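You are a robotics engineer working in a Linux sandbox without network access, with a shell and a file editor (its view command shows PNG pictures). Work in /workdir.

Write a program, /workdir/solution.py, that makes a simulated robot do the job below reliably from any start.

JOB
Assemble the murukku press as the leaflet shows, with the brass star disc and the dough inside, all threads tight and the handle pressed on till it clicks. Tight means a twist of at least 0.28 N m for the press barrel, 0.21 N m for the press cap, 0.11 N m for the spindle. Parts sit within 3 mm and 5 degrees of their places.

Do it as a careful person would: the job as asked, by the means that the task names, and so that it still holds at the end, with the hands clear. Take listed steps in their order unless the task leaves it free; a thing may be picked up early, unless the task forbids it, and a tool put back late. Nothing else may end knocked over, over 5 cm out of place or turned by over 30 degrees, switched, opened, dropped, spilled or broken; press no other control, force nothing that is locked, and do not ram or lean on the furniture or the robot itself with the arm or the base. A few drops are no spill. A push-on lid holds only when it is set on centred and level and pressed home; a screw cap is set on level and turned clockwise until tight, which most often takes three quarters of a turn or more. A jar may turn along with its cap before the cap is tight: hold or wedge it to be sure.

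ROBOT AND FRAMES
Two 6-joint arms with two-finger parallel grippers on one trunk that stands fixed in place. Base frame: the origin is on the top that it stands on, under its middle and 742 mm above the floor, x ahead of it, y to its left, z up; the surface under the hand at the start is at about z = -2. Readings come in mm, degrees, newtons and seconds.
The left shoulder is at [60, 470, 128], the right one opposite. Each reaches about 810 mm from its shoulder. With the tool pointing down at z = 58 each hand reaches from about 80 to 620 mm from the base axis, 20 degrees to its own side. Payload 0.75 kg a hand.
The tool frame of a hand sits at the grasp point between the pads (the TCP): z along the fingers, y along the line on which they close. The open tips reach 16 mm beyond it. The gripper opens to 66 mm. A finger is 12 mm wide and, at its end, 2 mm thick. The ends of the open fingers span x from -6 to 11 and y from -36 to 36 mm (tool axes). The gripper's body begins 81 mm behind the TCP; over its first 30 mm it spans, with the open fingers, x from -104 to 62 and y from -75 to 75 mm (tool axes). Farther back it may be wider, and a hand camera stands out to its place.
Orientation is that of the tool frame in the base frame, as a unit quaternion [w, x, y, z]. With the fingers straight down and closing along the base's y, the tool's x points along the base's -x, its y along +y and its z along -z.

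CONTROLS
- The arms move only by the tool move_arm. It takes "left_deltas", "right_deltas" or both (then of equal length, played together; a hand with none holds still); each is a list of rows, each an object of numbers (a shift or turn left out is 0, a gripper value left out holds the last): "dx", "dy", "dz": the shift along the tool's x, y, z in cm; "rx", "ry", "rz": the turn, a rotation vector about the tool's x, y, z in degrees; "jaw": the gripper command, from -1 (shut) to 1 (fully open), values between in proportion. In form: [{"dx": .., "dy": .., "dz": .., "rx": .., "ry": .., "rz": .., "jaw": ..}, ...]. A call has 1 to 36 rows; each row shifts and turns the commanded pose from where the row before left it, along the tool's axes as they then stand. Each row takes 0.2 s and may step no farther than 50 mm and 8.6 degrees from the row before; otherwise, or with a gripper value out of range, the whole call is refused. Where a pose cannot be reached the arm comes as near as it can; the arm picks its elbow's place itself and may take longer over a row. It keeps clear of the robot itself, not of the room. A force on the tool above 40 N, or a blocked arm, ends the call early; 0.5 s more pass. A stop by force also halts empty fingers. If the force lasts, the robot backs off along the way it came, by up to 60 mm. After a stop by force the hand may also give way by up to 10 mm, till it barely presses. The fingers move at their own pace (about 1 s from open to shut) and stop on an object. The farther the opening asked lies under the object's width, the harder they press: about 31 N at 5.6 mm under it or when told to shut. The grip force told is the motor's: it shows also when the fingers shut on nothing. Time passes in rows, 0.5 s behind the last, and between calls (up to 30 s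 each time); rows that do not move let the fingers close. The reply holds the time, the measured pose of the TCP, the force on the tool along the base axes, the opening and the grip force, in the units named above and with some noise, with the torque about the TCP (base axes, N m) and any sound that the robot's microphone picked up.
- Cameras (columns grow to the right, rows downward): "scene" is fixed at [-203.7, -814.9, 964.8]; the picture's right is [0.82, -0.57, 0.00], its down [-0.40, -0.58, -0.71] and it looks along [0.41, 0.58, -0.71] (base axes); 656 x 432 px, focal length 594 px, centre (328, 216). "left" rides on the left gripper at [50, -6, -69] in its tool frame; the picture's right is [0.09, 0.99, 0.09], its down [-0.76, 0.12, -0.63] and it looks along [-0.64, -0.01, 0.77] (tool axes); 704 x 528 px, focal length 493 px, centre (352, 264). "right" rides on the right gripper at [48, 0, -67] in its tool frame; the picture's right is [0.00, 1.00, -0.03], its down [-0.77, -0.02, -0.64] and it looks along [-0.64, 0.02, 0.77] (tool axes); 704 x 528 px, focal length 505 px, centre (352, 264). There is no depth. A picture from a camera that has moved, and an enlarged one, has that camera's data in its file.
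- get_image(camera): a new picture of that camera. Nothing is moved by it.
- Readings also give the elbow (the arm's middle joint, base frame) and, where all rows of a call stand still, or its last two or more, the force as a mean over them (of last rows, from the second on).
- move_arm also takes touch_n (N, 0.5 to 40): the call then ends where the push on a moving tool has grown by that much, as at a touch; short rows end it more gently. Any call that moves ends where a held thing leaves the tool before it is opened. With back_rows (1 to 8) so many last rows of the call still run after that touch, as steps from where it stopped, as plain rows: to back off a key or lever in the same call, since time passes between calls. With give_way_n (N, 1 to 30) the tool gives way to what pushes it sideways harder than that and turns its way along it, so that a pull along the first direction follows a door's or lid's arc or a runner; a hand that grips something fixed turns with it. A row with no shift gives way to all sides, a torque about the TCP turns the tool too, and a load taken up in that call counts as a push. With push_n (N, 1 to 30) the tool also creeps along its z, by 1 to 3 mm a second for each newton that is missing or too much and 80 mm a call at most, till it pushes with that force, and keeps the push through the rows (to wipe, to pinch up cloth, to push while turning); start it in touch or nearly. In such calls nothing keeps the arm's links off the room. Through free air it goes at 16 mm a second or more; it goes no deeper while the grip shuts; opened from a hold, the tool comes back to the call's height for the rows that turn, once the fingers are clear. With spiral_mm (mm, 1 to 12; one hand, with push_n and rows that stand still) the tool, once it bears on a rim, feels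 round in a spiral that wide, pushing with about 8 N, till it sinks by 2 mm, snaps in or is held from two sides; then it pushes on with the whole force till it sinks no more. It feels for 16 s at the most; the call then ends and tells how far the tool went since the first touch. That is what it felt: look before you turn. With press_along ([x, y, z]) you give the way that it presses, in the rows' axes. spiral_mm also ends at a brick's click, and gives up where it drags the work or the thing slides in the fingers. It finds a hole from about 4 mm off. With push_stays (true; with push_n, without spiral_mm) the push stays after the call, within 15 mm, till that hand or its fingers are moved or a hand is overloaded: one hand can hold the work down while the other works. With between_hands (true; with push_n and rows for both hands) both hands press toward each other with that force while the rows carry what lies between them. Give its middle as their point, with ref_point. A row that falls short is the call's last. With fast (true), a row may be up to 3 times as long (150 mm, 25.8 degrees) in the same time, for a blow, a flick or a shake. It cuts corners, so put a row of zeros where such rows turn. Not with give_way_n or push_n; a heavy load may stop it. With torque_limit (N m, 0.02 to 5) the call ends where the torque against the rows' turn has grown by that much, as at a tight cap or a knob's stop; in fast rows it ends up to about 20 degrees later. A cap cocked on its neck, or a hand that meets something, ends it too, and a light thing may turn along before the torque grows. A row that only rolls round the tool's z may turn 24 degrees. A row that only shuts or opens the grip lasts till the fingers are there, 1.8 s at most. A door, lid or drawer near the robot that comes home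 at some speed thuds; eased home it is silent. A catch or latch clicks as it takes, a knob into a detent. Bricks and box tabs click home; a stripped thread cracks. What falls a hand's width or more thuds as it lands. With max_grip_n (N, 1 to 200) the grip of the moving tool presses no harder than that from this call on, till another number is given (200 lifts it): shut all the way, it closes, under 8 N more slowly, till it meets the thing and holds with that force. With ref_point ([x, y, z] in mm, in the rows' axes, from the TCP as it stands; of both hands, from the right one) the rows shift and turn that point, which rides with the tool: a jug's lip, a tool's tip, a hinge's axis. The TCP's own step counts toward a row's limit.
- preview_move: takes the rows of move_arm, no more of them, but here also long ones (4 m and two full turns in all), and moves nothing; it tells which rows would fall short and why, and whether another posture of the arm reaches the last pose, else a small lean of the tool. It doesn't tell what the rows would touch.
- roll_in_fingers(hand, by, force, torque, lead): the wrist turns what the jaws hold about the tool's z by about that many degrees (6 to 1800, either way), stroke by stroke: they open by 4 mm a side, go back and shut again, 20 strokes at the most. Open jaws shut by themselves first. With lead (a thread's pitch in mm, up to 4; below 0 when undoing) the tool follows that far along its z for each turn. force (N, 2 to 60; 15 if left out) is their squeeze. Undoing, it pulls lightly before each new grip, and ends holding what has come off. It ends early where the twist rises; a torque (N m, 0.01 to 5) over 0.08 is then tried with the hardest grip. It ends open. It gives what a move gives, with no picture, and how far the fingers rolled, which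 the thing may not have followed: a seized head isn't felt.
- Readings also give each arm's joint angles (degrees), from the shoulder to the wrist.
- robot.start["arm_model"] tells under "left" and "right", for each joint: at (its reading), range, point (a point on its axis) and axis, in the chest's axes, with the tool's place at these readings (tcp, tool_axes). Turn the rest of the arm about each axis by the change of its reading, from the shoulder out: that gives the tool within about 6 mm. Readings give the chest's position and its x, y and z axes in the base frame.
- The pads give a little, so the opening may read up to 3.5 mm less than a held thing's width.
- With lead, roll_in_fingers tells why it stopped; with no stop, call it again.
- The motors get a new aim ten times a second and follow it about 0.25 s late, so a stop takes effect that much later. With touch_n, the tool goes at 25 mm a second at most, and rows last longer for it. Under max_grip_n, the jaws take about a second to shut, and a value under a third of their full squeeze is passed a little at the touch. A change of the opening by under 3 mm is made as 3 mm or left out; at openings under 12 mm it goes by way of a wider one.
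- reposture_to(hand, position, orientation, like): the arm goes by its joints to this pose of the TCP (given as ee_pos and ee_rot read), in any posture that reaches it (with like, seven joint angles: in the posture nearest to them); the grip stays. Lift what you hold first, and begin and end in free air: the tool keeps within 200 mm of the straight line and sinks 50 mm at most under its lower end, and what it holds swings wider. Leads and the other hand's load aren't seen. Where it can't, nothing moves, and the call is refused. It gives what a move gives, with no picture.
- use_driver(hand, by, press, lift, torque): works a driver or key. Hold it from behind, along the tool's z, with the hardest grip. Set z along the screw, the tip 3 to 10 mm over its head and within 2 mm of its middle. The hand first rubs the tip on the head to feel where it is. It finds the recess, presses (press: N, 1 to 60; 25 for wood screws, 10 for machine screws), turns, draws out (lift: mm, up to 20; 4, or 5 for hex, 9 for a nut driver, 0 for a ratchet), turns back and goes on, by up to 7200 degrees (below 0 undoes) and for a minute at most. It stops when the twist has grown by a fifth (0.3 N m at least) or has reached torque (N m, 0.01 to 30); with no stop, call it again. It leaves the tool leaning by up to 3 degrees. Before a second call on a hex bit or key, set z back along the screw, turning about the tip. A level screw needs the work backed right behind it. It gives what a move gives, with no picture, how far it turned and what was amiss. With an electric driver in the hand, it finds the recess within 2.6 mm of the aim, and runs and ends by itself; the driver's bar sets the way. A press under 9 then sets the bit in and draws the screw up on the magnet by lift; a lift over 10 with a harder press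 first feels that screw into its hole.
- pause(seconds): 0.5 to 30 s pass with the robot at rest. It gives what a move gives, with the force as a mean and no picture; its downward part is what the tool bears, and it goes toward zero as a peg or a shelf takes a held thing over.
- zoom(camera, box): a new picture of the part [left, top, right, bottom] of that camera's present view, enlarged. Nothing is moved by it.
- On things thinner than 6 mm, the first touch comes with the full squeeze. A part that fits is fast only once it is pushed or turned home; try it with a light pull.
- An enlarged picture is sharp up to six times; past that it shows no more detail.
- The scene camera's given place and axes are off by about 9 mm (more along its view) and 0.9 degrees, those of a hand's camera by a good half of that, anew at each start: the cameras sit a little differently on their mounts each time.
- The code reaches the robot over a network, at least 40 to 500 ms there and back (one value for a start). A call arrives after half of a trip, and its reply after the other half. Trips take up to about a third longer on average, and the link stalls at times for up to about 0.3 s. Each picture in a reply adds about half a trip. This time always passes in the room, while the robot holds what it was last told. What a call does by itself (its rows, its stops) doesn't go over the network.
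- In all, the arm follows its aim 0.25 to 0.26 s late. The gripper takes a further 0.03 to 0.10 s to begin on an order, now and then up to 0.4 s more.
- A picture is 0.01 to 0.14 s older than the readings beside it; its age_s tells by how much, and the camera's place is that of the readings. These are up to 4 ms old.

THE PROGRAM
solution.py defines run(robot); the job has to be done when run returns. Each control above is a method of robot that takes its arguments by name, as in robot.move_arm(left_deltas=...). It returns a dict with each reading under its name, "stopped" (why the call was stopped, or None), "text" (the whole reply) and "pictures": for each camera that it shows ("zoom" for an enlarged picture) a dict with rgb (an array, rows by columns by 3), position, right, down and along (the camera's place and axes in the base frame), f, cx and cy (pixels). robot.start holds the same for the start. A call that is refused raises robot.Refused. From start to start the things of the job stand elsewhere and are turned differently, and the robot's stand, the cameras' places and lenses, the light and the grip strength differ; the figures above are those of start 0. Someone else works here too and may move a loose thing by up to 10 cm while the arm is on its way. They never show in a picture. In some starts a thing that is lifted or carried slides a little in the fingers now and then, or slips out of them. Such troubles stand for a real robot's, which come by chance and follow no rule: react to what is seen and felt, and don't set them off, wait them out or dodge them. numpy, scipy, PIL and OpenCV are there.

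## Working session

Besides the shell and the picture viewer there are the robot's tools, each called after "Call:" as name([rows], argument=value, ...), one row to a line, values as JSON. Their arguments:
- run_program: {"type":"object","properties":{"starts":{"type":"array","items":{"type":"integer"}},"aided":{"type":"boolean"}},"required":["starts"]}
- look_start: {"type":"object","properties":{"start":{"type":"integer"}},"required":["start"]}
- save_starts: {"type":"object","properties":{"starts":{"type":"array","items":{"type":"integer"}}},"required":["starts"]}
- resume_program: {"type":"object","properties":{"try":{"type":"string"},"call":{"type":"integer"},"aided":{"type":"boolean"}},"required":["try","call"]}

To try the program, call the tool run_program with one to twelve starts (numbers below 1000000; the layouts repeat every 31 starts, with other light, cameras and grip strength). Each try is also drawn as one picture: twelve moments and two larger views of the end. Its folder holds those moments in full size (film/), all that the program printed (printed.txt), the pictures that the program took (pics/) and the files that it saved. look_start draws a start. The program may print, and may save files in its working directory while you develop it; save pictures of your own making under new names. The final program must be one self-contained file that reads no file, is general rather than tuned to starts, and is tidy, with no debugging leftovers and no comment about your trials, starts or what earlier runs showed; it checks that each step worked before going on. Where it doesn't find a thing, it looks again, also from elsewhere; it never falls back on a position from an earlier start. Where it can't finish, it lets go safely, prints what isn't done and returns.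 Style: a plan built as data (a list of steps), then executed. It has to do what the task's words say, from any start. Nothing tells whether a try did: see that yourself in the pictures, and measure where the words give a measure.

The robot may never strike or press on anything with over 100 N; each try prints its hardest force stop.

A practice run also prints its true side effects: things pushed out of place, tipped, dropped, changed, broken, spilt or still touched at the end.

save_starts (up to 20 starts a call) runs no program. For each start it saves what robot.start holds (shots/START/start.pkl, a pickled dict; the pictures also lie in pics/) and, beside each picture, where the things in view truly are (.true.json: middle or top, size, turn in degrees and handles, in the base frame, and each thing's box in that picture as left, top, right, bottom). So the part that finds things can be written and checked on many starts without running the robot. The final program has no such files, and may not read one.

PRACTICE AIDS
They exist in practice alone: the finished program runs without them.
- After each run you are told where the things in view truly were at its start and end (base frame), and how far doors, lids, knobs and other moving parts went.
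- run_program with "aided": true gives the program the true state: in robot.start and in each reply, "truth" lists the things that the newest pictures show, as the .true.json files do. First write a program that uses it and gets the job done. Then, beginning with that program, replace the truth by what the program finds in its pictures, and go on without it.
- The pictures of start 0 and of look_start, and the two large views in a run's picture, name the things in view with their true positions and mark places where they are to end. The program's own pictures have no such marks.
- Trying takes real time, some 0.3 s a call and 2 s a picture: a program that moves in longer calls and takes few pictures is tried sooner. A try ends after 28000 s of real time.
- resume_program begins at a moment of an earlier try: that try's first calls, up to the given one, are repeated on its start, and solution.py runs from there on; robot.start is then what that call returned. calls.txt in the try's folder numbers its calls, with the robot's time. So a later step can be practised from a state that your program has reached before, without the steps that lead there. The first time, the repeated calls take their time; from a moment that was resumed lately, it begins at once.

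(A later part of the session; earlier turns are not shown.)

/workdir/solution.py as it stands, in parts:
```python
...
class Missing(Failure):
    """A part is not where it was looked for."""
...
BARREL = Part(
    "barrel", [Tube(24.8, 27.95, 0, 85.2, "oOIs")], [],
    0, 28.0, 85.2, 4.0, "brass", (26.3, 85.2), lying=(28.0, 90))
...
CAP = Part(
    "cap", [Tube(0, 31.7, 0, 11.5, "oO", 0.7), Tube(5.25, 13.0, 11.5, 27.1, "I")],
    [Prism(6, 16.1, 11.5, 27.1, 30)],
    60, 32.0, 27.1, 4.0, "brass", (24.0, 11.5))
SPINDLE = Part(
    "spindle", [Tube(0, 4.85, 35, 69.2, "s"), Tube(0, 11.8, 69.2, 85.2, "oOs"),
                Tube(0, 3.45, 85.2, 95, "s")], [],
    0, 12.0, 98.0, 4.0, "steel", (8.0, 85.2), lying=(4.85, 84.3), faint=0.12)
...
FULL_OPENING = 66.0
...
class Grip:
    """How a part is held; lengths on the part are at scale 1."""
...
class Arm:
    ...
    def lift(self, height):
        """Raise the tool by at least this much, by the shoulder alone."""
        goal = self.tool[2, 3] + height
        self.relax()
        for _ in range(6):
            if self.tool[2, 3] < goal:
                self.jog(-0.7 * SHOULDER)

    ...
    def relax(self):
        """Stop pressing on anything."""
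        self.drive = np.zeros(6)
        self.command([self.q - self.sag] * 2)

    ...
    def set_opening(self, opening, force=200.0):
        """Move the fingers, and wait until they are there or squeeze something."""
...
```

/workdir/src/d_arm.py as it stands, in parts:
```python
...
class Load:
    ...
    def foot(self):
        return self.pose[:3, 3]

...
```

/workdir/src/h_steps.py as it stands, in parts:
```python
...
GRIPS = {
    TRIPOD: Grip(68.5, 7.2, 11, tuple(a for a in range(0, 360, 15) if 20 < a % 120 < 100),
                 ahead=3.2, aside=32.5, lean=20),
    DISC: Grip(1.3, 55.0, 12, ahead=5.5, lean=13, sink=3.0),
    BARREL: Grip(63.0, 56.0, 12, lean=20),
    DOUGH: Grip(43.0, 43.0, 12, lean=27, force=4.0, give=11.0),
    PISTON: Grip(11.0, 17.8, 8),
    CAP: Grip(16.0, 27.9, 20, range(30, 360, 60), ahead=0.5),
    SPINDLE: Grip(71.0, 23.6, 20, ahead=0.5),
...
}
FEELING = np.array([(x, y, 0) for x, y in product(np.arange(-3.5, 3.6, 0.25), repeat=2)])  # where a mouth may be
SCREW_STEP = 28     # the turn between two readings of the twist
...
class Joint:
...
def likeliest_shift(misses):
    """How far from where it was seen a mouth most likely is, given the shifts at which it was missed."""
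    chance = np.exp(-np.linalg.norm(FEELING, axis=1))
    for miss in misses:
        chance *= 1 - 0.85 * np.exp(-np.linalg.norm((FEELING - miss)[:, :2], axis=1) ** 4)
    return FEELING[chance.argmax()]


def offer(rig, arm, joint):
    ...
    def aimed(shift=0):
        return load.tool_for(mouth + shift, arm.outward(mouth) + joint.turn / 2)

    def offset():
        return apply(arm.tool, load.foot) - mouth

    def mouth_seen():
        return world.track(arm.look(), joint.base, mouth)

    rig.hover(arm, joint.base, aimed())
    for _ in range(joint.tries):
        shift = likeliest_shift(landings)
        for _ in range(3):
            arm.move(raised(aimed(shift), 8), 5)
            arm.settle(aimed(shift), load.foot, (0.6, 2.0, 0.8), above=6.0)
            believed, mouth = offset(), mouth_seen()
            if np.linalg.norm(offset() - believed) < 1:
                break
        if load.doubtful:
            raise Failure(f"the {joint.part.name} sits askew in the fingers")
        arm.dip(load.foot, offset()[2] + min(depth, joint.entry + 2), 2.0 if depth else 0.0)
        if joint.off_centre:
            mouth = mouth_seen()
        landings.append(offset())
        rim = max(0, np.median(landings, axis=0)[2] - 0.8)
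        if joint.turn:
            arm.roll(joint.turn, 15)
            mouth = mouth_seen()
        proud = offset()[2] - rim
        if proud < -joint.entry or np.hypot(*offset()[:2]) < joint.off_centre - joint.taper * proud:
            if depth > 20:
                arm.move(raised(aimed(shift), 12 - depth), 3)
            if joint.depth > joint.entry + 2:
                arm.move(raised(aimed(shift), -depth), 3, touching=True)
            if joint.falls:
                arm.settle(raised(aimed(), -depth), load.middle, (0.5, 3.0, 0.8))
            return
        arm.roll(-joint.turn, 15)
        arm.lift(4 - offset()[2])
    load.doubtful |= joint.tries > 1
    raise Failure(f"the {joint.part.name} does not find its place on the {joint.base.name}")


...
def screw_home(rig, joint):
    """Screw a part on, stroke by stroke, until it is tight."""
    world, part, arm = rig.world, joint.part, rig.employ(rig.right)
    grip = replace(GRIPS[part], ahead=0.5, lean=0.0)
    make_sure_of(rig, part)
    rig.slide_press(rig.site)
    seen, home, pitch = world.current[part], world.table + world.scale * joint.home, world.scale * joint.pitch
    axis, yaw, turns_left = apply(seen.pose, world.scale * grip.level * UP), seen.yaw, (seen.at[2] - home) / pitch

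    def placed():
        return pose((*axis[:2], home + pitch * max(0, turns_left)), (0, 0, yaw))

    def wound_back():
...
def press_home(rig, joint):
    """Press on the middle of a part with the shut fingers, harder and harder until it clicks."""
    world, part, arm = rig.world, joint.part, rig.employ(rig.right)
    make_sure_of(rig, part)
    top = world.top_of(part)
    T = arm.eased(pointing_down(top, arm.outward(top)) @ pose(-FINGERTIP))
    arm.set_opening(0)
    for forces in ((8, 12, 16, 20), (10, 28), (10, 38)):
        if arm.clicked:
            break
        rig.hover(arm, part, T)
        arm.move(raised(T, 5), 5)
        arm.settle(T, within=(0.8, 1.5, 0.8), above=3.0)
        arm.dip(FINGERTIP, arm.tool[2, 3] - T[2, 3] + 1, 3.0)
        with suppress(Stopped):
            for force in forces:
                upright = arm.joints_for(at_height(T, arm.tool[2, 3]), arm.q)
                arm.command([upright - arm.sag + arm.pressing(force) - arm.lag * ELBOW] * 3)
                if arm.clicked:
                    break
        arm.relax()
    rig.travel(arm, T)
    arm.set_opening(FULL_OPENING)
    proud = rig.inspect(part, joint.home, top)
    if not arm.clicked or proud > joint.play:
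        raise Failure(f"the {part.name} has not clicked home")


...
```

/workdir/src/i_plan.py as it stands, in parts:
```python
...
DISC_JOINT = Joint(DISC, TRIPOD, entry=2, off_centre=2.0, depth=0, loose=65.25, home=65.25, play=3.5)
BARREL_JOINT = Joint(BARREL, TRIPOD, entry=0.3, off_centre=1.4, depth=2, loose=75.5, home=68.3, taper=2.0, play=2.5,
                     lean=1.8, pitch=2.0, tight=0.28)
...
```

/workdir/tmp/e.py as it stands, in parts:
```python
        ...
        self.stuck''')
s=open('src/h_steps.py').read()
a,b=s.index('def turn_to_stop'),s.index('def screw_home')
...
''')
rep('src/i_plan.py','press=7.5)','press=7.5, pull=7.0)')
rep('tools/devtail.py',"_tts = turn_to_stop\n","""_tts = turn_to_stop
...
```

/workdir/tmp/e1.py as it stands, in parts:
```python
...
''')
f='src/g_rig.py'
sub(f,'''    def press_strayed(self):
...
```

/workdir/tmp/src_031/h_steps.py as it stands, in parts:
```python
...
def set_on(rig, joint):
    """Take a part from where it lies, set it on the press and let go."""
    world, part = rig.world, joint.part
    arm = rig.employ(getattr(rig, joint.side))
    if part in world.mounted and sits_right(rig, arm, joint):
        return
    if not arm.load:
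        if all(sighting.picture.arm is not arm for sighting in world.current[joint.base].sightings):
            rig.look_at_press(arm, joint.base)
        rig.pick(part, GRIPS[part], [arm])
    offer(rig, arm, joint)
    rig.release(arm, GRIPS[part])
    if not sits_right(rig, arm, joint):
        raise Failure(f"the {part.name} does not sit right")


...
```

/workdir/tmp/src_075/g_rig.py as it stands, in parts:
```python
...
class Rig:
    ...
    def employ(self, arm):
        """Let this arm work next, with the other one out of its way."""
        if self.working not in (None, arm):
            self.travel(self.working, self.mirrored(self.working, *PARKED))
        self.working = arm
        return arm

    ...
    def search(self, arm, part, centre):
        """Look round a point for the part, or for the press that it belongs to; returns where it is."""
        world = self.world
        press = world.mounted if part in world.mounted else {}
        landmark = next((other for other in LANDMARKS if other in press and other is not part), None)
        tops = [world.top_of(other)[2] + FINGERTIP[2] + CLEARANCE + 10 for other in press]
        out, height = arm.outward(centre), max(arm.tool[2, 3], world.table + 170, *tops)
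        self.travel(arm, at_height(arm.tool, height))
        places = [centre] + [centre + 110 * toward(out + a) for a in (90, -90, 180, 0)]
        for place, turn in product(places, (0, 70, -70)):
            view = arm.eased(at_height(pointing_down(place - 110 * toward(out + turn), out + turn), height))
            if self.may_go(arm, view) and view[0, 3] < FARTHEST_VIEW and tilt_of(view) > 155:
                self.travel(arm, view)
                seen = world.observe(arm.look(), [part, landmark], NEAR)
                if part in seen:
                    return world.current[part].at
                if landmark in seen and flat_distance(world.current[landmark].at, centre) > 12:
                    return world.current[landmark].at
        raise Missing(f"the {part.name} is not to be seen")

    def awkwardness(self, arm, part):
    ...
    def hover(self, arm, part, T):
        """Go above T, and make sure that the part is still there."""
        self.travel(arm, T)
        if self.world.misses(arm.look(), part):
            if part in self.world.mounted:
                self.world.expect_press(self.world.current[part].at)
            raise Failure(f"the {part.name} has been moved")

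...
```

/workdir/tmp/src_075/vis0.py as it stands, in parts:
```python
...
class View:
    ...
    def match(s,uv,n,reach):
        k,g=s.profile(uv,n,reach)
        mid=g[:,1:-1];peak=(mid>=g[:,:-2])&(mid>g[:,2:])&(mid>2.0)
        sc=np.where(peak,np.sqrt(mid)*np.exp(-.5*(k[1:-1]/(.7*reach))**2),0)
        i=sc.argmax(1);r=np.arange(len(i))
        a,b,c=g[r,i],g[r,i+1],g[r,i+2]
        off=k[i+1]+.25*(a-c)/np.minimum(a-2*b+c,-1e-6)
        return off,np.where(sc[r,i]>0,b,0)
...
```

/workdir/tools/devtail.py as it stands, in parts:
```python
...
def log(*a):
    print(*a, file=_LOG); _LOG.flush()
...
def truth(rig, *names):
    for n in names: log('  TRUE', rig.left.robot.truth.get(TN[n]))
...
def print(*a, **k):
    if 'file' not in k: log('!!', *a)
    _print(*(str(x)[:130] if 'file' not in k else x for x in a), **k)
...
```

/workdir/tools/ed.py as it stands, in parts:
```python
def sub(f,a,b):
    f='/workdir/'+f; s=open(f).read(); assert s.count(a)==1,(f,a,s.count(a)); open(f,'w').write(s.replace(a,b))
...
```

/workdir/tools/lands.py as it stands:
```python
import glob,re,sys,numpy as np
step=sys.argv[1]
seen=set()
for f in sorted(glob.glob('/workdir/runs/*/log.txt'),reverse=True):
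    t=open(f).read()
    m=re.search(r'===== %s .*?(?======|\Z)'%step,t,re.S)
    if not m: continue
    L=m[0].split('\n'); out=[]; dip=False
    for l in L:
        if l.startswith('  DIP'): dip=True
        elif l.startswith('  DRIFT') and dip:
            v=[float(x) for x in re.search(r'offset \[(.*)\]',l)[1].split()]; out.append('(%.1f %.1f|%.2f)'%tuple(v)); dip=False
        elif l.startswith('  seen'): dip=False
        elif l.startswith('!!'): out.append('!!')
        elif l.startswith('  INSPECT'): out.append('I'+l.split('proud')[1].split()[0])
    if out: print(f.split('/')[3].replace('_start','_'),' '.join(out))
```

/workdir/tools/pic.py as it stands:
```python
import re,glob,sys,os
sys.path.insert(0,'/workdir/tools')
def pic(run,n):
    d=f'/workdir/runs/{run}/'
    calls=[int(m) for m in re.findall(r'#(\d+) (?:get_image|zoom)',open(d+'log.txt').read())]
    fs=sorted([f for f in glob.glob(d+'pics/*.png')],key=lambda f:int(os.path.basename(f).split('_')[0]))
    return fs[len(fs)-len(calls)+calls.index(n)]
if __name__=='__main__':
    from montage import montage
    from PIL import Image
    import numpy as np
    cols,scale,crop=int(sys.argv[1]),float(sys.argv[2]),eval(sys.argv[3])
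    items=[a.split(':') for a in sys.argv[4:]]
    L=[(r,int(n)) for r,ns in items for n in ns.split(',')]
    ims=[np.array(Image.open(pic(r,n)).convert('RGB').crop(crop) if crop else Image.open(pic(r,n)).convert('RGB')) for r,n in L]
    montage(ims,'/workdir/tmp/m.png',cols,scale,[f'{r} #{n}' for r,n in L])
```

View /workdir/runs/109_start1043/film.png

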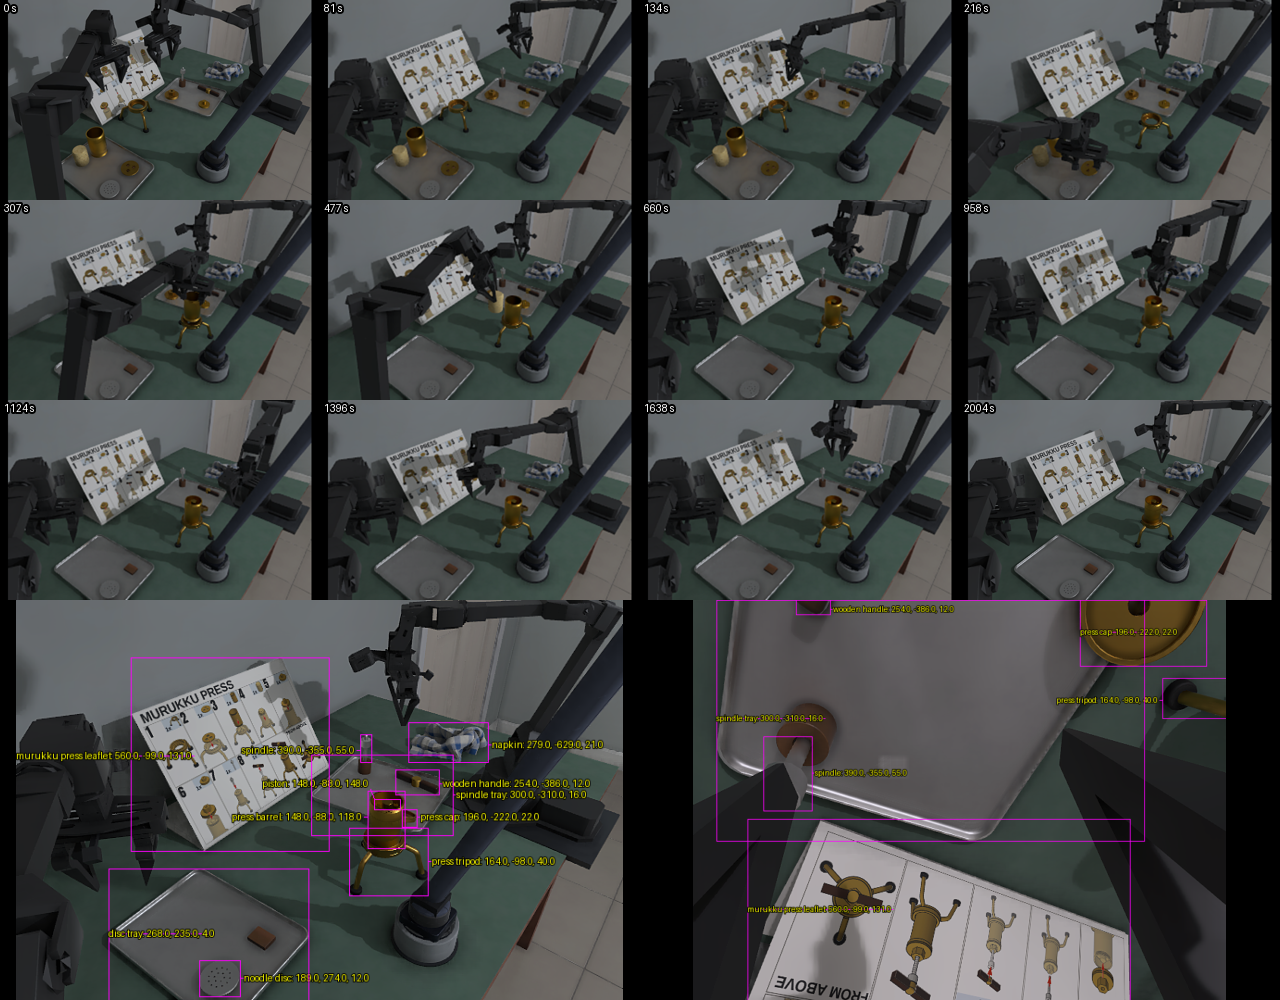

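```bash
cd /workdir && cat > tools/slips.py <<'E'
import glob,re,sys,numpy as np
n=0
for f in sorted(glob.glob('/workdir/runs/*/log.txt'),reverse=True):
    r=int(f.split('/')[3][:3])
    if r in (61,73,74): continue
    t=open(f).read()
    if '===== 0 ' not in t: continue
    n+=1; out=[]; step=0; last=''
    for l in t.split('\n'):
        if l.startswith('====='): step=int(l.split()[1])
        if l.startswith('  LOAD'):
            m=re.search(r'LOAD (.*) foot.*moved \[([^]]*)\]',l); v=np.array([float(x) for x in m[2].split()])
            if abs(v[2])>1.8: out.append('%s+%.1f'%(m[1][:4],v[2]))
        if 'STOP:' in l and 'left the tool' in l:
            m=re.search(r"deltas': (\d+).*? p\[([^]]*)\].*row (\d+)",l); out.append('LOST[s%d row%s/%s z%.0f]'%(step,m[3],m[1],float(m[2].split(',')[2])))
    if out: print(f.split('/')[3].replace('_start','_'),' '.join(out)[:230])
print(n)
E
python tools/slips.py; grep -n "#31[0-9] \|#32[0-3] " runs/109_start1043/log.txt | cut -c1-150
```

```text
109_170 LOST[s1 row8/16 z137] LOST[s5 row2/2 z54] spin+-1.9
109_1115 LOST[s5 row2/2 z69] doug+1.9 cap+1.8
109_1110 LOST[s5 row2/2 z53] hand+-1.9
109_1109 LOST[s5 row2/2 z53]
109_1083 LOST[s5 row2/2 z66] spin+-4.0 spin+3.1
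109_1066 LOST[s5 row2/2 z62] spin+-4.1 spin+5.4
109_1058 LOST[s5 row2/2 z65]
109_1057 LOST[s5 row2/2 z60]
109_1043 LOST[s1 row5/16 z151] LOST[s5 row2/2 z59] LOST[s6 row7/33 z86] cap+4.6 LOST[s7 row13/16 z220]
109_1023 LOST[s2 row5/9 z102] LOST[s2 row15/19 z84] spin+-10.8
109_1013 barr+5.0 barr+4.4
109_1000 LOST[s5 row2/2 z57]
102_172 LOST[s5 row2/2 z57] spin+-3.6 spin+2.9
102_171 LOST[s5 row2/2 z60] spin+2.9 LOST[s11 row5/5 z45]
102_169 LOST[s5 row2/2 z67] spin+-4.2
102_168 LOST[s5 row2/2 z53]
102_167 barr+6.0 LOST[s5 row2/2 z61] LOST[s5 row5/5 z87] LOST[s5 row2/2 z61] cap+2.6 spin+2.5
102_166 LOST[s5 row2/2 z62]
102_165 LOST[s5 row2/2 z57]
102_164 LOST[s5 row2/2 z50]
102_163 LOST[s5 row2/2 z54]
102_162 LOST[s5 row2/2 z56]
102_161 LOST[s2 row8/15 z50] LOST[s5 row2/2 z52]
068_116 LOST[s5 row2/2 z62]
068_115 LOST[s5 row2/2 z66] doug+4.4
068_114 LOST[s5 row2/2 z53] pist+4.4 pist+2.0 LOST[s7 row8/29 z95] cap+2.3 LOST[s9 row5/5 z113] LOST[s9 row5/5 z112] spin+5.3
068_113 barr+5.3 LOST[s5 row2/2 z60] doug+4.0
068_112 spin+2.0 spin+-3.0
068_110 LOST[s5 row2/2 z56] LOST[s11 row11/14 z54]
068_109 LOST[s5 row2/2 z59] pist+5.8 LOST[s11 row14/27 z55]
068_108 LOST[s5 row2/2 z49] LOST[s7 row5/5 z48] cap+2.4
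062_95 LOST[s3 row4/28 z116] barr+2.5 LOST[s5 row2/2 z52] LOST[s5 row7/14 z176] spin+-3.4 spin+2.6 spin+-5.6 LOST[s11 row5/5 z38] LOST[s11 row5/5 z40]
062_94 LOST[s5 row2/2 z59]
062_93 LOST[s5 row2/2 z58]
062_92 LOST[s5 row2/2 z69] doug+3.1
062_91 LOST[s5 row2/2 z65] spin+-2.9 spin+1.8 spin+-4.5
062_90 LOST[s5 row2/2 z66]
062_89 LOST[s5 row2/2 z59]
062_88 LOST[s5 row2/2 z60] spin+2.8 LOST[s10 row2/2 z219] hand+7.8
062_87 barr+2.8 LOST[s5 row2/2 z54] cap+3.3 spin+-4.8 spin+2.4 spin+1.8
062_86 LOST[s5 row2/2 z47]
062_85 LOST[s5 row2/2 z62]
062_84 barr+4.3 LOST[s5 row2/2 z62]
057_70 LOST[s5 row2/2 z55]
057_69 LOST[s5 row2/2 z56]
057_68 barr+2.1 LOST[s5 row2/2 z53] spin+-13.5 spin+13.0
057_67 LOST[s5 row2/2 z61]
057_65 LOST[s5 row2/2 z60]
057_64 LOST[s5 row2/2 z53] spin+-12.1 spin+11.7
057_63 LOST[s5 row2/2 z61] LOST[s9 row5/5 z117]
057_61 LOST[s3 row10/22 z133] LOST[s3 row20/22 z222]
057_60 LOST[s5 row2/2 z65] spin+-2.7 spin+-4.2 spin+6.9
057_57 barr+5.2 LOST[s5 row2/2 z62] spin+-2.9 spin+2.0 spin+-3.7 spin+1.8
057_53 LOST[s5 row2/2 z67] spin+-1.8
58
483:   #310 t580 move_a {'right_deltas': 2, 'max_grip_n': 200.0} p[140.1, -84.3, 208.5] F[0.5, 7.2, -2.2] M[-0.1, -0.05, -0.02] o50.4 g0.0  
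484:   #311 t587 move_a {'right_deltas': 24} p[352.4, -247.6, 111.2] F[-10.4, -6.0, -3.2] M[0.2, -0.38, 0.03] o50.4 g0.1  
485:   #312 get_image {'camera': 'right'} 
487:   #313 t590 move_a {'right_deltas': 11} p[369.6, -241.6, 63.6] F[-11.8, -7.8, -1.4] M[0.32, -0.29, -0.1] o50.4 g0.1  
488:   #314 get_image {'camera': 'right'} 
490:   #315 t593 move_a {'right_deltas': 7} p[370.9, -241.6, 39.1] F[1.3, 1.2, 5.8] M[-0.29, 0.3, 0.09] o50.4 g0.1  
491:   #316 t594 move_a {'right_deltas': 2} p[370.4, -241.9, 36.7] F[0.2, -1.5, 5.6] M[-0.1, 0.24, 0.0] o50.4 g0.1  
493:   #317 t595 move_a {'right_deltas': 2, 'max_grip_n': 200.0} p[370.3, -242.0, 36.3] F[0.1, -2.2, 3.8] M[-0.13, 0.26, 0.03] o29.3 g33.2  
494:   #318 t597 move_a {'right_deltas': 5} p[369.1, -241.9, 57.5] F[0.2, 0.5, -10.8] M[0.17, -0.36, -0.01] o29.3 g33.2  
495:   #319 t605 move_a {'right_deltas': 34} p[255.7, -170.3, 283.6] F[-7.9, -12.2, -11.6] M[0.4, -0.13, 0.0] o29.1 g33.0  
496:   #320 get_image {'camera': 'right'} 
499:   #321 t610 move_a {'right_deltas': 16} p[164.0, -99.6, 219.9] F[0.1, 1.8, 1.3] M[-0.05, 0.09, 0.03] o0.0 g25.9 STOP:stopped in row 13 (right han
501:   #322 t611 move_a {'right_deltas': 2} p[164.0, -99.7, 219.9] F[-0.7, 0.1, -3.7] M[0.08, -0.14, -0.01] o0.0 g26.3  
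502:   #323 t615 move_a {'right_deltas': 16} p[194.6, -69.2, 272.7] F[-5.7, -15.9, -9.8] M[0.39, -0.02, -0.05] o0.0 g25.9  
```

```bash
cd /workdir && sed -n '/===== 1 /,/===== 2 /p' runs/109_start1058/log.txt | grep -v "get_image" | sed "s/move_a {'\(left\|right\)_deltas': /\1 /; s/ sag \[.*//; s/ slack \[[^]]*\]//; s/  */ /g; s/ M\[[^]]*\]//" | cut -c1-130 | tail -22; python tools/pic.py 4 0.45 None 109_start1043:320,324,327,329,331,333,337,339
```

```text
 settled 0 calls, miss [ 0.56 1.03 -0.01 0.47 -0.11 0.1 ]
 #65 t158 left 6} p[445.5, 52.8, 94.7] F[4.6, -5.7, 7.0] o18.2 g0.1 
 #66 t159 left 2} p[444.4, 53.6, 92.3] F[4.1, -5.2, 6.1] o18.2 g0.1 
 #67 t160 left 2} p[445.1, 54.2, 90.6] F[-1.6, 1.9, 5.1] o18.2 g0.1 
 settled 2 calls, miss [ 0.08 -0.34 -0.35 -0.21 0.03 -0.11]
 #68 t162 left 2, 'max_grip_n': 200.0} p[444.9, 54.0, 90.6] F[-4.0, 2.3, 3.7] o7.9 g32.7 
 #69 t164 left 5} p[442.2, 57.0, 98.5] F[-6.1, 5.2, -13.7] o7.6 g33.1 
 #70 t166 left 19} p[394.3, 43.2, 109.8] F[-14.1, 18.7, -11.7] o7.6 g33.2 STOP:stopped in row 9 (left hand): the force on the tool
!! stand the tripod within reach: stopped in row 9 (left hand): the force on the tool passed its limit at 40 N (the readings are f
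 #71 t168 left 2} p[394.5, 41.0, 112.2] F[-12.7, 15.7, -13.3] o7.6 g33.2 ['stops so far: 1, the hardest at 40 N']
 #72 t172 left 16} p[165.7, -61.3, 146.7] F[-1.7, 17.1, -9.9] o7.6 g33.2 ['stops so far: 1, the hardest at 40 N']
 #73 t175 left 11} p[164.0, -62.6, 96.4] F[0.7, -4.6, 1.4] o7.6 g32.8 ['stops so far: 1, the hardest at 40 N']
 #74 t177 left 6} p[163.7, -62.3, 91.1] F[-1.4, 4.4, -3.6] o7.6 g33.1 ['stops so far: 1, the hardest at 40 N']
 DIP 6.0 [-0.85 1.08 -5.3 ]
 #75 t178 left 2, 'max_grip_n': 200.0} p[164.5, -62.7, 91.6] F[-0.1, 5.1, -3.1] o18.8 g0.0 ['stops so far: 1, the hardest at 40 N'
 #76 t179 left 2} p[164.8, -62.6, 91.6] F[-0.2, 3.5, -5.5] o18.8 g0.0 ['stops so far: 1, the hardest at 40 N']
 #77 t186 left 30} p[278.0, 320.5, 212.4] F[3.5, -3.2, -5.6] o18.8 g0.0 ['stops so far: 1, the hardest at 40 N']
 #78 t193 right 23} p[144.6, -99.0, 116.2] F[-2.3, -13.6, -3.2] o66.0 g0.1 ['stops so far: 1, the hardest at 40 N']
 seen tripod:0.96/1.0 | cost 128.9 s 1.066 table -1.3 new [] 0.9s
 INSPECT tripod proud -0.47 tilt 0.1 [144.67 -78.27 -1.76] moved [ 0.67 -2.27] vs truth (array([-0. , 1.72, 1.24]), 0) tripod yaw 
== checkpoint s1 79 real 450 s
===== 2 lay the star disc into the ring
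```

View /workdir/tmp/m.png

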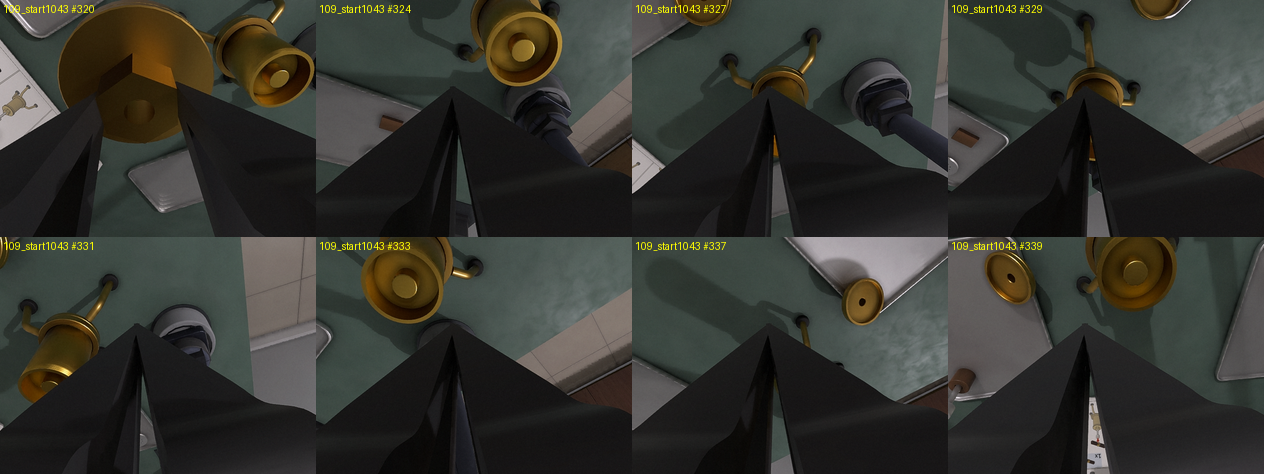

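```bash
cd /workdir && cp -r src tmp/src_109 && python - <<'E'
import glob,re,collections
# how many jogs until a lift moves
C=collections.Counter()
for f in glob.glob('runs/*/log.txt'):
    L=open(f).read().split('\n'); step=0
    for i,l in enumerate(L):
        if l.startswith('====='): step=l.split()[1]
        if l.startswith('  LANDED'):
            j=i-1; zs=[]
            while L[j].startswith('   #') and 'move_a' in L[j]:
                zs.insert(0,float(re.search(r' p\[[^,]*,[^,]*,([^]]*)\]',L[j])[1])); j-=1
            if zs:
                k=next((n for n,z in enumerate(zs) if z>zs[0]+0.5),-len(zs))
                C[step,k]+=1
print(sorted(C.items(),key=str))
E
python tools/lands.py 7 | head -24; grep -h "settled\|^=====" runs/10[29]*/log.txt | grep -A2 "===== 7" | awk 'NR%4==3' | sed 's/ sag.*//' | head -24
```

```text
[(('11', 1), 6), (('11', 2), 2), (('11', 3), 1), (('3', -1), 3), (('3', -7), 1), (('3', 1), 31), (('3', 2), 17), (('3', 3), 3), (('3', 4), 7), (('3', 5), 1), (('5', 3), 4), (('5', 4), 2), (('6', 1), 5), (('6', 2), 1), (('6', 3), 1), (('9', -1), 1), (('9', 1), 1)]
109_170 (-0.1 -0.4|-0.38) I0.46
109_1115 (0.1 -0.8|-0.13) I1.10
109_1110 (-0.1 -0.1|-1.04) I0.60
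109_1109 (0.3 -0.4|-0.03) I1.21
109_1083 (-0.1 -0.6|-0.61) I-0.01
109_1066 (0.8 -1.2|0.42) I-0.70
109_1058 (-0.2 -0.3|0.67) I0.04
109_1057 (0.2 0.0|-1.67) I-0.16
109_1043 !! !! !! !! !! !! !! !! !!
109_1023 (-0.0 -0.5|-0.88) I-0.92
109_1000 (-1.4 -0.9|-0.76) !! (1.9 0.1|-0.89) !! (-0.8 -0.2|-0.91) I1.02
102_172 (-0.0 0.1|-1.35) I-0.36
102_171 !! (0.2 -0.2|0.16) I1.54
102_169 (0.1 -0.7|0.23) I0.52
102_168 (0.1 -0.6|-0.39) I0.74
102_167 (0.0 -0.1|-1.61) I-0.77
102_166 (1.3 -1.9|0.32) !! (0.4 -0.7|1.37) I1.49
102_165 (0.0 -0.1|-1.67) I-0.50
102_164 (-0.3 -0.5|-1.76) I-0.59
102_163 (0.2 -0.3|-1.41) I0.03
102_162 (-0.2 0.1|-1.17) I0.11
102_161 (-0.3 0.3|-1.83) I0.48
074_136 !! (0.4 -1.5|0.64) !! (0.3 -0.2|-1.39) I-0.90
074_131 !! (-0.1 -1.0|-0.99) I0.12
  settled 2 calls, miss [-0.05 -0.28  0.08 -0.26  0.2   0.33]
  settled 3 calls, miss [-0.12  0.07 -0.85 -0.29  0.36  0.1 ]
  settled 0 calls, miss [ 0.31  0.27  0.9   0.29  0.03 -0.14]
  settled 2 calls, miss [-0.36 -0.4  -0.63 -0.02  0.45  0.14]
  settled 1 calls, miss [ 0.19  0.09 -0.23 -0.12  0.09 -0.04]
  settled 1 calls, miss [ 0.24 -0.59  0.49 -0.38  0.08 -0.14]
  settled 4 calls, miss [-0.56  0.37 -1.08 -0.1  -0.07 -0.16]
  settled 1 calls, miss [ 0.44 -0.11 -0.15 -0.17  0.09 -0.21]
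  settled 1 calls, miss [ 0.27  0.07 -0.05 -0.14 -0.23 -0.16]
  settled 3 calls, miss [ 0.47  0.68  1.19  0.06 -0.02 -0.19]
  settled 4 calls, miss [-0.05  0.08  1.06 -0.16  0.18 -0.16]
  settled 8 calls, miss [ 0.45  0.77  1.04 -0.08  0.14 -0.01]
  settled 4 calls, miss [-0.51  0.48 -0.17 -0.21  0.21  0.18]
  settled 1 calls, miss [ 0.29 -0.06  0.42  0.1   0.26 -0.18]
  settled 2 calls, miss [-0.04  0.6   0.11  0.02  0.2  -0.12]
  settled 2 calls, miss [ 0.51  0.14 -0.62 -0.07  0.14  0.07]
  settled 3 calls, miss [-0.05 -0.36 -0.77 -0.11  0.18 -0.08]
  settled 1 calls, miss [ 0.36  0.63  0.71  0.18  0.2  -0.36]
  settled 5 calls, miss [ 0.08 -0.58 -0.31 -0.09  0.24 -0.25]
  settled 1 calls, miss [ 0.38  0.45  0.7  -0.24  0.17  0.32]
  settled 1 calls, miss [-0.33  0.13  0.37  0.16  0.15 -0.15]
  settled 1 calls, miss [ 0.25 -0.45 -0.33 -0.13  0.09 -0.2 ]
```

```bash
cd /workdir && python - <<'E'
import glob,re,collections
for f in sorted(glob.glob('runs/*/log.txt')):
    L=open(f).read().split('\n'); step=0
    for i,l in enumerate(L):
        if l.startswith('====='): step=l.split()[1]
        if 'sag [' in l: sag=l.split('sag')[1]
        if ' s 1.' in l or ' s 0.' in l: sc=re.search(r' s ([\d.]+)',l)[1]
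        if l.startswith('  LANDED') and step in '35':
            j=i-1; zs=[]
            while L[j].startswith('   #') and 'move_a' in L[j]:
                m=re.search(r' p\[[^,]*,([^,]*),([^]]*)\] F\[[^,]*,([^,]*),([^]]*)\]',L[j]); zs.insert(0,[float(x) for x in m.groups()]); j-=1
            if len(zs)>4 or '1013' in f: print(f.split('/')[1],step,sc,'sag',sag.split()[-5],' '.join('%.1f(%.0f,%.0f)'%(z[1]-zs[0][1],z[2],z[3]) for z in zs))
E
```

```text
057_start57 3 0.922 sag 0.84 0.0(13,-9) 0.2(-18,-2) 0.2(-26,0) 0.2(-14,-9) 9.5(-9,-7)
057_start67 3 1.043 sag 0.85 0.0(-5,-1) 0.0(-2,-9) 1.0(-23,-2) 1.7(-15,-5) 7.5(-15,-5)
057_start67 5 1.043 sag 0.06 0.0(-6,4) -0.5(-14,2) -0.5(-19,2) 1.8(-26,6) 3.2(-8,-5) 9.6(-12,-2)
057_start68 5 1.029 sag 0.4 0.0(11,-5) 0.0(3,-6) 0.0(4,-9) 0.7(-7,-5) 0.7(-7,-6) 4.3(-15,-2) 8.8(-9,-5)
057_start70 3 0.967 sag 0.97 0.0(10,-6) 0.0(-4,-8) 0.3(-13,-5) 0.4(-5,-9) 3.5(2,-12)
062_start93 5 0.922 sag 0.79 0.0(6,-4) 0.0(1,-7) -0.1(4,-10) 0.3(-9,-5) 2.1(-3,-9) 8.5(-8,-6)
062_start95 3 0.983 sag 0.85 0.0(18,-9) 0.1(1,-6) 0.1(-2,-8) 0.5(-8,-6) 2.2(-8,-9) 8.3(-12,-6)
068_start114 3 1.074 sag 0.75 0.0(12,-6) 0.0(-2,-7) -0.1(-6,-8) -0.1(-14,-7) 0.7(-11,-9) 6.4(-14,-6)
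068_start115 3 1.059 sag 0.34 0.0(12,-6) 0.1(8,-12) 0.1(-6,-7) 0.0(-14,-6) 2.5(0,-13)
073_start128 5 1.066 sag 0.62 0.0(6,-5) 0.2(-8,-3) 0.1(-5,-7) 4.8(-25,6) 7.8(-10,-5) 15.0(-22,5)
074_start134 3 0.950 sag 1.41 0.0(14,-8) 0.0(-10,-4) 0.0(-1,-9) 1.7(-14,-4) 5.7(-10,-6)
074_start136 3 1.075 sag 0.57 0.0(-6,1) -0.2(-4,-7) -0.2(2,-10) -0.4(-9,-7) 2.7(-24,-2) 4.8(-5,-12)
102_start169 3 1.026 sag 0.65 0.0(13,-7) 0.5(2,-9) 0.6(-2,-9) 0.4(-11,-6) 1.9(-9,-8) 9.1(-16,-3)
102_start171 5 1.036 sag 0.46 0.0(16,-8) 0.0(-4,-2) 0.0(-8,-1) 0.0(0,-8) 2.0(-22,2) 6.1(-16,-0) 9.1(-2,-9)
102_start172 3 1.048 sag 0.61 0.0(2,-4) -0.6(0,-7) -0.6(-20,0) -0.7(-24,0) -0.9(-6,-10) 3.9(-25,0)
109_start1013 3 1.076 sag 1.46 0.0(-16,2) 3.4(-28,-1) 11.7(-18,-3)
109_start1013 3 1.076 sag 1.32 0.0(-0,-4) 1.2(-2,-13) 7.5(-12,-8)
109_start1013 3 1.076 sag 1.3 0.0(-4,-4) 0.1(-3,-17) 8.8(-15,-6)
109_start1013 3 1.076 sag 1.33 0.0(-3,-2) 4.3(-28,0)
109_start1013 3 1.076 sag 1.23 0.0(9,-8) 6.0(-14,-6)
109_start1013 3 1.076 sag 1.33 0.0(-19,5) 5.7(-17,-5)
109_start1013 3 1.076 sag 1.36 0.0(5,-9)
109_start1013 3 1.076 sag 1.51 0.0(10,-11) 8.2(-27,1)
109_start1013 3 1.076 sag 1.31 0.0(-3,-3) 5.7(-15,-6)
109_start1013 3 1.076 sag 1.38 0.0(-20,4) -0.4(-6,-12) -0.4(-11,-12) -0.4(-31,-6) -0.4(-26,-11) -0.5(-30,-12) -0.5(-38,-8)
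109_start1057 3 0.953 sag -0.22 0.0(-16,5) 0.1(-9,-5) 0.1(-4,-8) 0.1(-12,-6) 3.4(-9,-9) 8.3(-4,-11)
109_start1083 5 1.062 sag 0.69 0.0(-7,1) -0.3(-16,1) 0.0(3,-11) 2.3(-9,-6) 9.9(-20,3)
```

```bash
cd /workdir && python - <<'E'
import sys; sys.path.insert(0,'tools')
from ed import *
f='src/h_steps.py'
sub(f,'''    CAP: Grip(16.0, 27.9, 20, range(30, 360, 60), ahead=0.5),''','''    CAP: Grip(13.6, 27.9, 20, range(30, 360, 60), ahead=0.5),''')
sub(f,'''FEELING = np.array(''','''TURNING_GRIPS = {
    BARREL: replace(GRIPS[BARREL], ahead=0.5, lean=0.0),
    CAP: replace(GRIPS[CAP], level=16.0),
    SPINDLE: GRIPS[SPINDLE],
}
FEELING = np.array(''')
sub(f,'''    world, part, arm = rig.world, joint.part, rig.employ(rig.right)
    grip = replace(GRIPS[part], ahead=0.5, lean=0.0)
''','''    world, part, grip, arm = rig.world, joint.part, TURNING_GRIPS[joint.part], rig.employ(rig.right)
''')
sub(f,'''    rig.hover(arm, joint.base, aimed())
    for _ in range(joint.tries):
        shift = likeliest_shift(landings)
''','''    def entered(landing):
        proud = landing[2] - max(0, np.median(landings, axis=0)[2] - 0.8)
        return proud < -joint.entry or np.hypot(*landing[:2]) < joint.off_centre - joint.taper * proud

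    rig.hover(arm, joint.base, aimed())
    for _ in range(joint.tries):
        shift = likeliest_shift([landing for landing in landings if not entered(landing)])
''')
sub(f,'''        rim = max(0, np.median(landings, axis=0)[2] - 0.8)
''','')
sub(f,'''        proud = offset()[2] - rim
        if proud < -joint.entry or np.hypot(*offset()[:2]) < joint.off_centre - joint.taper * proud:
''','''        if entered(offset()):
''')
sub(f,'''        arm.lift(4 - offset()[2])
''','''        with suppress(Stopped):
            arm.lift(4 - offset()[2])
        caught_in_mouth = offset()[2] < min(2, landings[-1][2] + 0.5)
        if caught_in_mouth:
            arm.relax()
            return
''')
sub('src/i_plan.py','off_centre=1.4, depth=2, loose=75.5, home=68.3, taper=2.0','off_centre=1.9, depth=2, loose=75.5, home=68.3, taper=1.8')
sub('src/g_rig.py','''        """Look round a point for the part, or for the press that it belongs to; returns where it is."""
''','''        """Look round a point for the part, or for the press that it belongs to; returns where it is.

        A load hides much, so the other hand looks as well.
        """
''')
sub('src/g_rig.py','''        raise Missing(f"the {part.name} is not to be seen")
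''','''        if not arm.load:
            raise Missing(f"the {part.name} is not to be seen")
        try:
            self.employ(self.left if arm is self.right else self.right).set_opening(FULL_OPENING)
            return self.search(self.working, part, centre)
        finally:
            self.employ(arm)
''')
E
python tools/build.py final; awk 'length>120' solution.py; W=170 TO=10 tools/show.sh 109_start1023 9 | head -40; W=170 TO=5 tools/show.sh 109_start1000 4 | grep -B3 -A3 '!!'
```

```text
===== 9 set the spindle into the cap
 seen spindle:0.80/1.0 | cost 327.3 s .923 table -2.3 new [] 1.8s
 settled 0 calls, miss [0.4 -.09 -. .29 -.01 .14]
 settled 0 calls, miss [0.05 .22 1.08 .09 -.16 -.31]
 LOAD spindle foot [0.61 -.05 81.97] lean [-.05 .04] moved [0.1 .15 -.44] q .87 .87 2 vs truth (([-2.95, -1.63, 1.75]), 2)
 seen cap:0.95/1.0 | cost 332.9 s .923 table -2.3 new [] .8s
 LOAD spindle foot [0.84 .04 80.95] lean [0.16 -.05] moved [0.23 .09 -1.02] q .84 .87 4 vs truth (([-2.96, -1.31, 2.03]), 0)
 settled 1 calls, miss [-.41 -.31 6.53 -.15 -.03 .17]
 LOAD spindle foot [-21.87 -8.74 70.17] lean [21.28 7.31] moved [-22.71 -8.78 -10.78] q .84 .89 160 vs truth (([-8.61, -4.04, 9. ]), 0)
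 DRIFT [-.02 .24] [0.81] offset [-21.84 -12.11 17.27]
 settled 5 calls, miss [0.06 -1. 5.07 -.14 -.25 -.54]
 LOAD spindle foot [-21.96 -8.73 70.29] lean [21.26 7.28] moved [-.1 .01 .12] q .89 .89 2 vs truth (([-12.48, -5.63, 7.56]), 23)
 DRIFT [-.02 .24] [0.83] offset [0.04 -1.05 4.92]
 DIP 8.2 [-.71 .46 -7.58]
 TURNIN 310 [-.06 .69 -2.57]
 LOAD spindle foot [-21.71 -8.73 70.21] lean [21.65 7.19] moved [0.25 . -.08] q .88 .88 2 vs truth (([-9.73, -9.22, 7.75]), 23)
 DRIFT [-.02 .24] [0.67] offset [14.37 -13.17 -1.72]
 TURNIN -310 [-.5 . -.49]
 LANDED [-.67 -.59 -2.66] next [0.25 .25]
 settled 2 calls, miss [-.31 -.56 5.2 -.31 .01 . ]
 LOAD spindle foot [-29.03 -8.75 71.4 ] lean [26.68 7.16] moved [-7.32 -.02 1.19] q 0 .88 27 vs truth (([-15.07, -8.23, 7.76]), 23)
 DRIFT [-.03 .19] [0.84] offset [-4.07 -5.18 1.37]
 settled 1 calls, miss [-.16 -.19 7.78 .3 .04 -.39]
 LOAD spindle foot [-28.63 -8.73 70.82] lean [26.7 7.23] moved [0.4 .01 -.57] q .88 .88 2 vs truth (([-15.1 , -8.86, 7.11]), 29)
 DRIFT [-.03 .1 ] [0.85] offset [0.1 .27 8.47]
 DIP 11.7 [-.75 .68 -13.59]
 TURNIN 310 [0.24 .35 -1.07]
 LOAD spindle foot [-28.84 -16.33 69.11] lean [26.86 12.88] moved [-.21 -7.6 -1.72] q .83 .88 86 vs truth (([-13.11, -12.26, 5.66]), 28)
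 DRIFT [-.18 .54] [0.81] offset [12.46 -15.64 -2.67]
 MOVED spindle [185.0, -66.0, 192.0] [282.0, -6.0, 7.0] 84
 MOVED spindle [282.0, -6.0, 7.0] [349.0, 21.0, 7.0] 84
 MOVED spindle [349.0, 21.0, 7.0] [367.0, 19.0, 7.0] 84
 seen | cost 332.9 s .923 table -2.3 new [] 1.3s
 MISSED spindle 611
 seen cap:0.91/1.0 | cost 332.2 s .923 table -2.3 new [] 1.7s
 MISSED spindle 614
 seen cap:0.95/1.0 | cost 333.7 s .923 table -2.3 new [] 1.6s
 MISSED spindle 616
 seen | cost 333.7 s .923 table -2.3 new [] 2.0s
 MISSED spindle 618
 MOVED star disc [169.0, -74.0, 58.0] [165.0, -77.0, 58.0] 0
 MOVED press barrel [170.0, -75.0, 100.0] [166.0, -78.0, 100.0] 0
 STROKE 0 -151..-124 [167.27 -74.65 137.82] [1.66 -1.37 -3.22] 53.0 F5 .39
!! screw the barrel tight: the barrel no longer stands between the fingers
 seen barrel:1.00/0.8 | cost 215.2 s .965 table -7.1 new [] .8s
 seen barrel:0.94/1.0 | cost 216.3 s .965 table -7.1 new [] .8s
 seen barrel:0.97/0.9 | cost 216.7 s .965 table -7.1 new [] .8s
```

```bash
cd /workdir && cat > tools/refits.py <<'E'
import glob,re,sys,numpy as np
for f in sorted(glob.glob('/workdir/runs/*/log.txt'),reverse=True):
    r=int(f.split('/')[3][:3])
    if r<int(sys.argv[1]): continue
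    last=None; n=0
    for l in open(f):
        m=re.match(r'   #(\d+) ',l)
        if m: n=m[1]
        if l.startswith('=====') or l.startswith('!!'): last=None
        if l.startswith('  LOAD'):
            m=re.search(r'LOAD (.*) foot.*lean \[([^]]*)\] moved \[([^]]*)\] q (\S+) (\S+) (\S+) vs truth(.*)',l)
            lean=np.array(m[2].split(),float); mv=np.array(m[3].split(),float)
            if m[1] in sys.argv[2:] and (np.linalg.norm(mv)>3.5): print(f.split('/')[3].replace('_start','_'),n,m[1][:4],'lean',lean.round(0),'mv',mv.round(1),'q',m[4],m[5],m[6],re.sub(r'array|[ ()]','',m[7]))
E
python tools/refits.py 57 spindle handle | grep -v "^0\(61\|73\|74\)" | head -50
```

```text
109_1083 426 spin lean [1. 0.] mv [ 1.   0.2 -4. ] q 0.78 0.82 253 [-1.2,2.21,5.5],1
109_1066 424 spin lean [-2.  1.] mv [ 3.4  0.1 -1.4] q 0.81 0.85 253 [2.78,4.19,2.54],0
109_1066 429 spin lean [1. 1.] mv [-2.1  0.1 -4.1] q 0.73 0.81 253 [3.69,4.33,7.3],2
109_1066 432 spin lean [-1.  0.] mv [0.1 0.  5.4] q 0.79 0.83 253 [2.,3.33,2.32],1
109_1023 582 spin lean [21.  7.] mv [-22.7  -8.8 -10.8] q 0.84 0.89 160 [-8.61,-4.04,9.],0
109_1023 601 spin lean [27.  7.] mv [-7.3 -0.   1.2] q 0 0.88 27 [-15.07,-8.23,7.76],23
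109_1023 607 spin lean [27. 13.] mv [-0.2 -7.6 -1.7] q 0.83 0.88 86 [-13.11,-12.26,5.66],28
102_172 441 spin lean [ 1. -0.] mv [ 0.8  0.1 -3.6] q 0.78 0.86 4 [3.92,1.24,3.6],0
102_169 519 spin lean [-3. -1.] mv [-0.6  1.8 -4.2] q 0.19 0.91 2 [0.3,1.43,1.93],0
102_168 425 spin lean [-2.  1.] mv [ 4.1  0.1 -1.4] q 0.82 0.86 6 [-1.03,-0.05,0.37],1
102_168 430 spin lean [1. 0.] mv [-3.5  0.   0.1] q 0.72 0.78 253 [-2.19,-1.16,0.98],3
068_114 632 spin lean [-1. -0.] mv [-0.6  0.1  5.3] q 0.81 0.89 13 [0.33,0.38,1.54],4
068_112 550 spin lean [ 0. -0.] mv [-1.9  0.  -3. ] q 0.8 0.88 32 [-3.47,1.95,2.34],3
068_110 478 spin lean [-2.  0.] mv [ 3.6  0.4 -0.1] q 0.8 0.84 253 [5.74,1.77,0.49],0
068_110 484 spin lean [0. 0.] mv [-3.7 -0.3  0.1] q 0.74 0.81 253 [3.58,0.66,0.94],3
068_109 563 spin lean [ 1. -0.] mv [-4.6 -0.4  0.3] q 0.83 0.86 27 [-2.59,-1.43,1.92],2
062_95 534 spin lean [1. 0.] mv [ 1.4  0.3 -3.4] q 0.8 0.86 253 [5.21,3.7,6.31],1
062_95 553 spin lean [ 1. -0.] mv [ 1.5  0.6 -5.6] q 0.82 0.85 253 [3.72,4.86,7.66],0
062_91 391 spin lean [-1.  0.] mv [3.  0.3 1.8] q 0.77 0.86 6 [-0.99,2.9,2.12],0
062_91 396 spin lean [1. 0.] mv [-2.2 -0.1 -4.5] q 0.73 0.78 253 [-0.11,2.9,6.21],2
062_88 646 hand lean [-0. -1.] mv [ 1.2 -0.2  7.8] q 0.36 0.95 3 [-5.88,-0.12,1.79],3
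062_87 449 spin lean [1. 0.] mv [-4.6 -0.1 -0.1] q 0.75 0.84 253 [-5.4,-1.58,1.8],3
062_87 452 spin lean [-0. -1.] mv [ 4.6  2.4 -4.8] q 0.57 0.73 253 [-5.36,0.42,6.21],1
062_84 428 spin lean [ 0. -0.] mv [-4.8  0.3  0.6] q 0.72 0.79 253 [-2.41,-0.48,0.96],4
057_68 452 spin lean [21.  7.] mv [-24.4  -9.7 -13.5] q 0.79 0.89 160 [2.02,-1.7,10.13],1
057_68 456 spin lean [ 1. -0.] mv [24.4  9.5 13. ] q 0.82 0.88 231 [8.13,2.33,3.14],23
057_67 409 spin lean [ 1. -0.] mv [-4.5 -0.1  0.3] q 0.8 0.83 253 [1.8,0.96,1.99],2
057_65 395 spin lean [-2.  1.] mv [ 3.6 -0.2 -0.7] q 0.8 0.84 253 [-1.1,2.,1.55],0
057_65 399 spin lean [0. 0.] mv [-3.9  0.2  1.4] q 0.77 0.8 253 [-2.26,0.08,1.04],3
057_64 402 spin lean [23.  0.] mv [-23.9  -0.  -12.1] q 0.76 0.84 253 [-0.64,-1.24,9.09],0
057_64 405 spin lean [1. 0.] mv [23.9  0.  11.7] q 0.56 0.83 253 [2.51,2.88,4.61],22
057_60 395 spin lean [2. 0.] mv [ 1.2  0.1 -4.2] q 0.83 0.86 4 [-0.68,4.1,8.48],1
057_60 398 spin lean [ 0. -0.] mv [-1.8 -0.1  6.9] q 0.8 0.85 11 [-2.16,2.18,1.49],1
057_57 470 spin lean [-0.  0.] mv [-1.2  0.1 -3.7] q 0.82 0.88 4 [-4.24,2.53,5.16],2
057_53 451 spin lean [-2. -0.] mv [ 4.6 -0.2 -1.5] q 0.88 0.88 2 [-0.67,-0.03,0.57],2
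```

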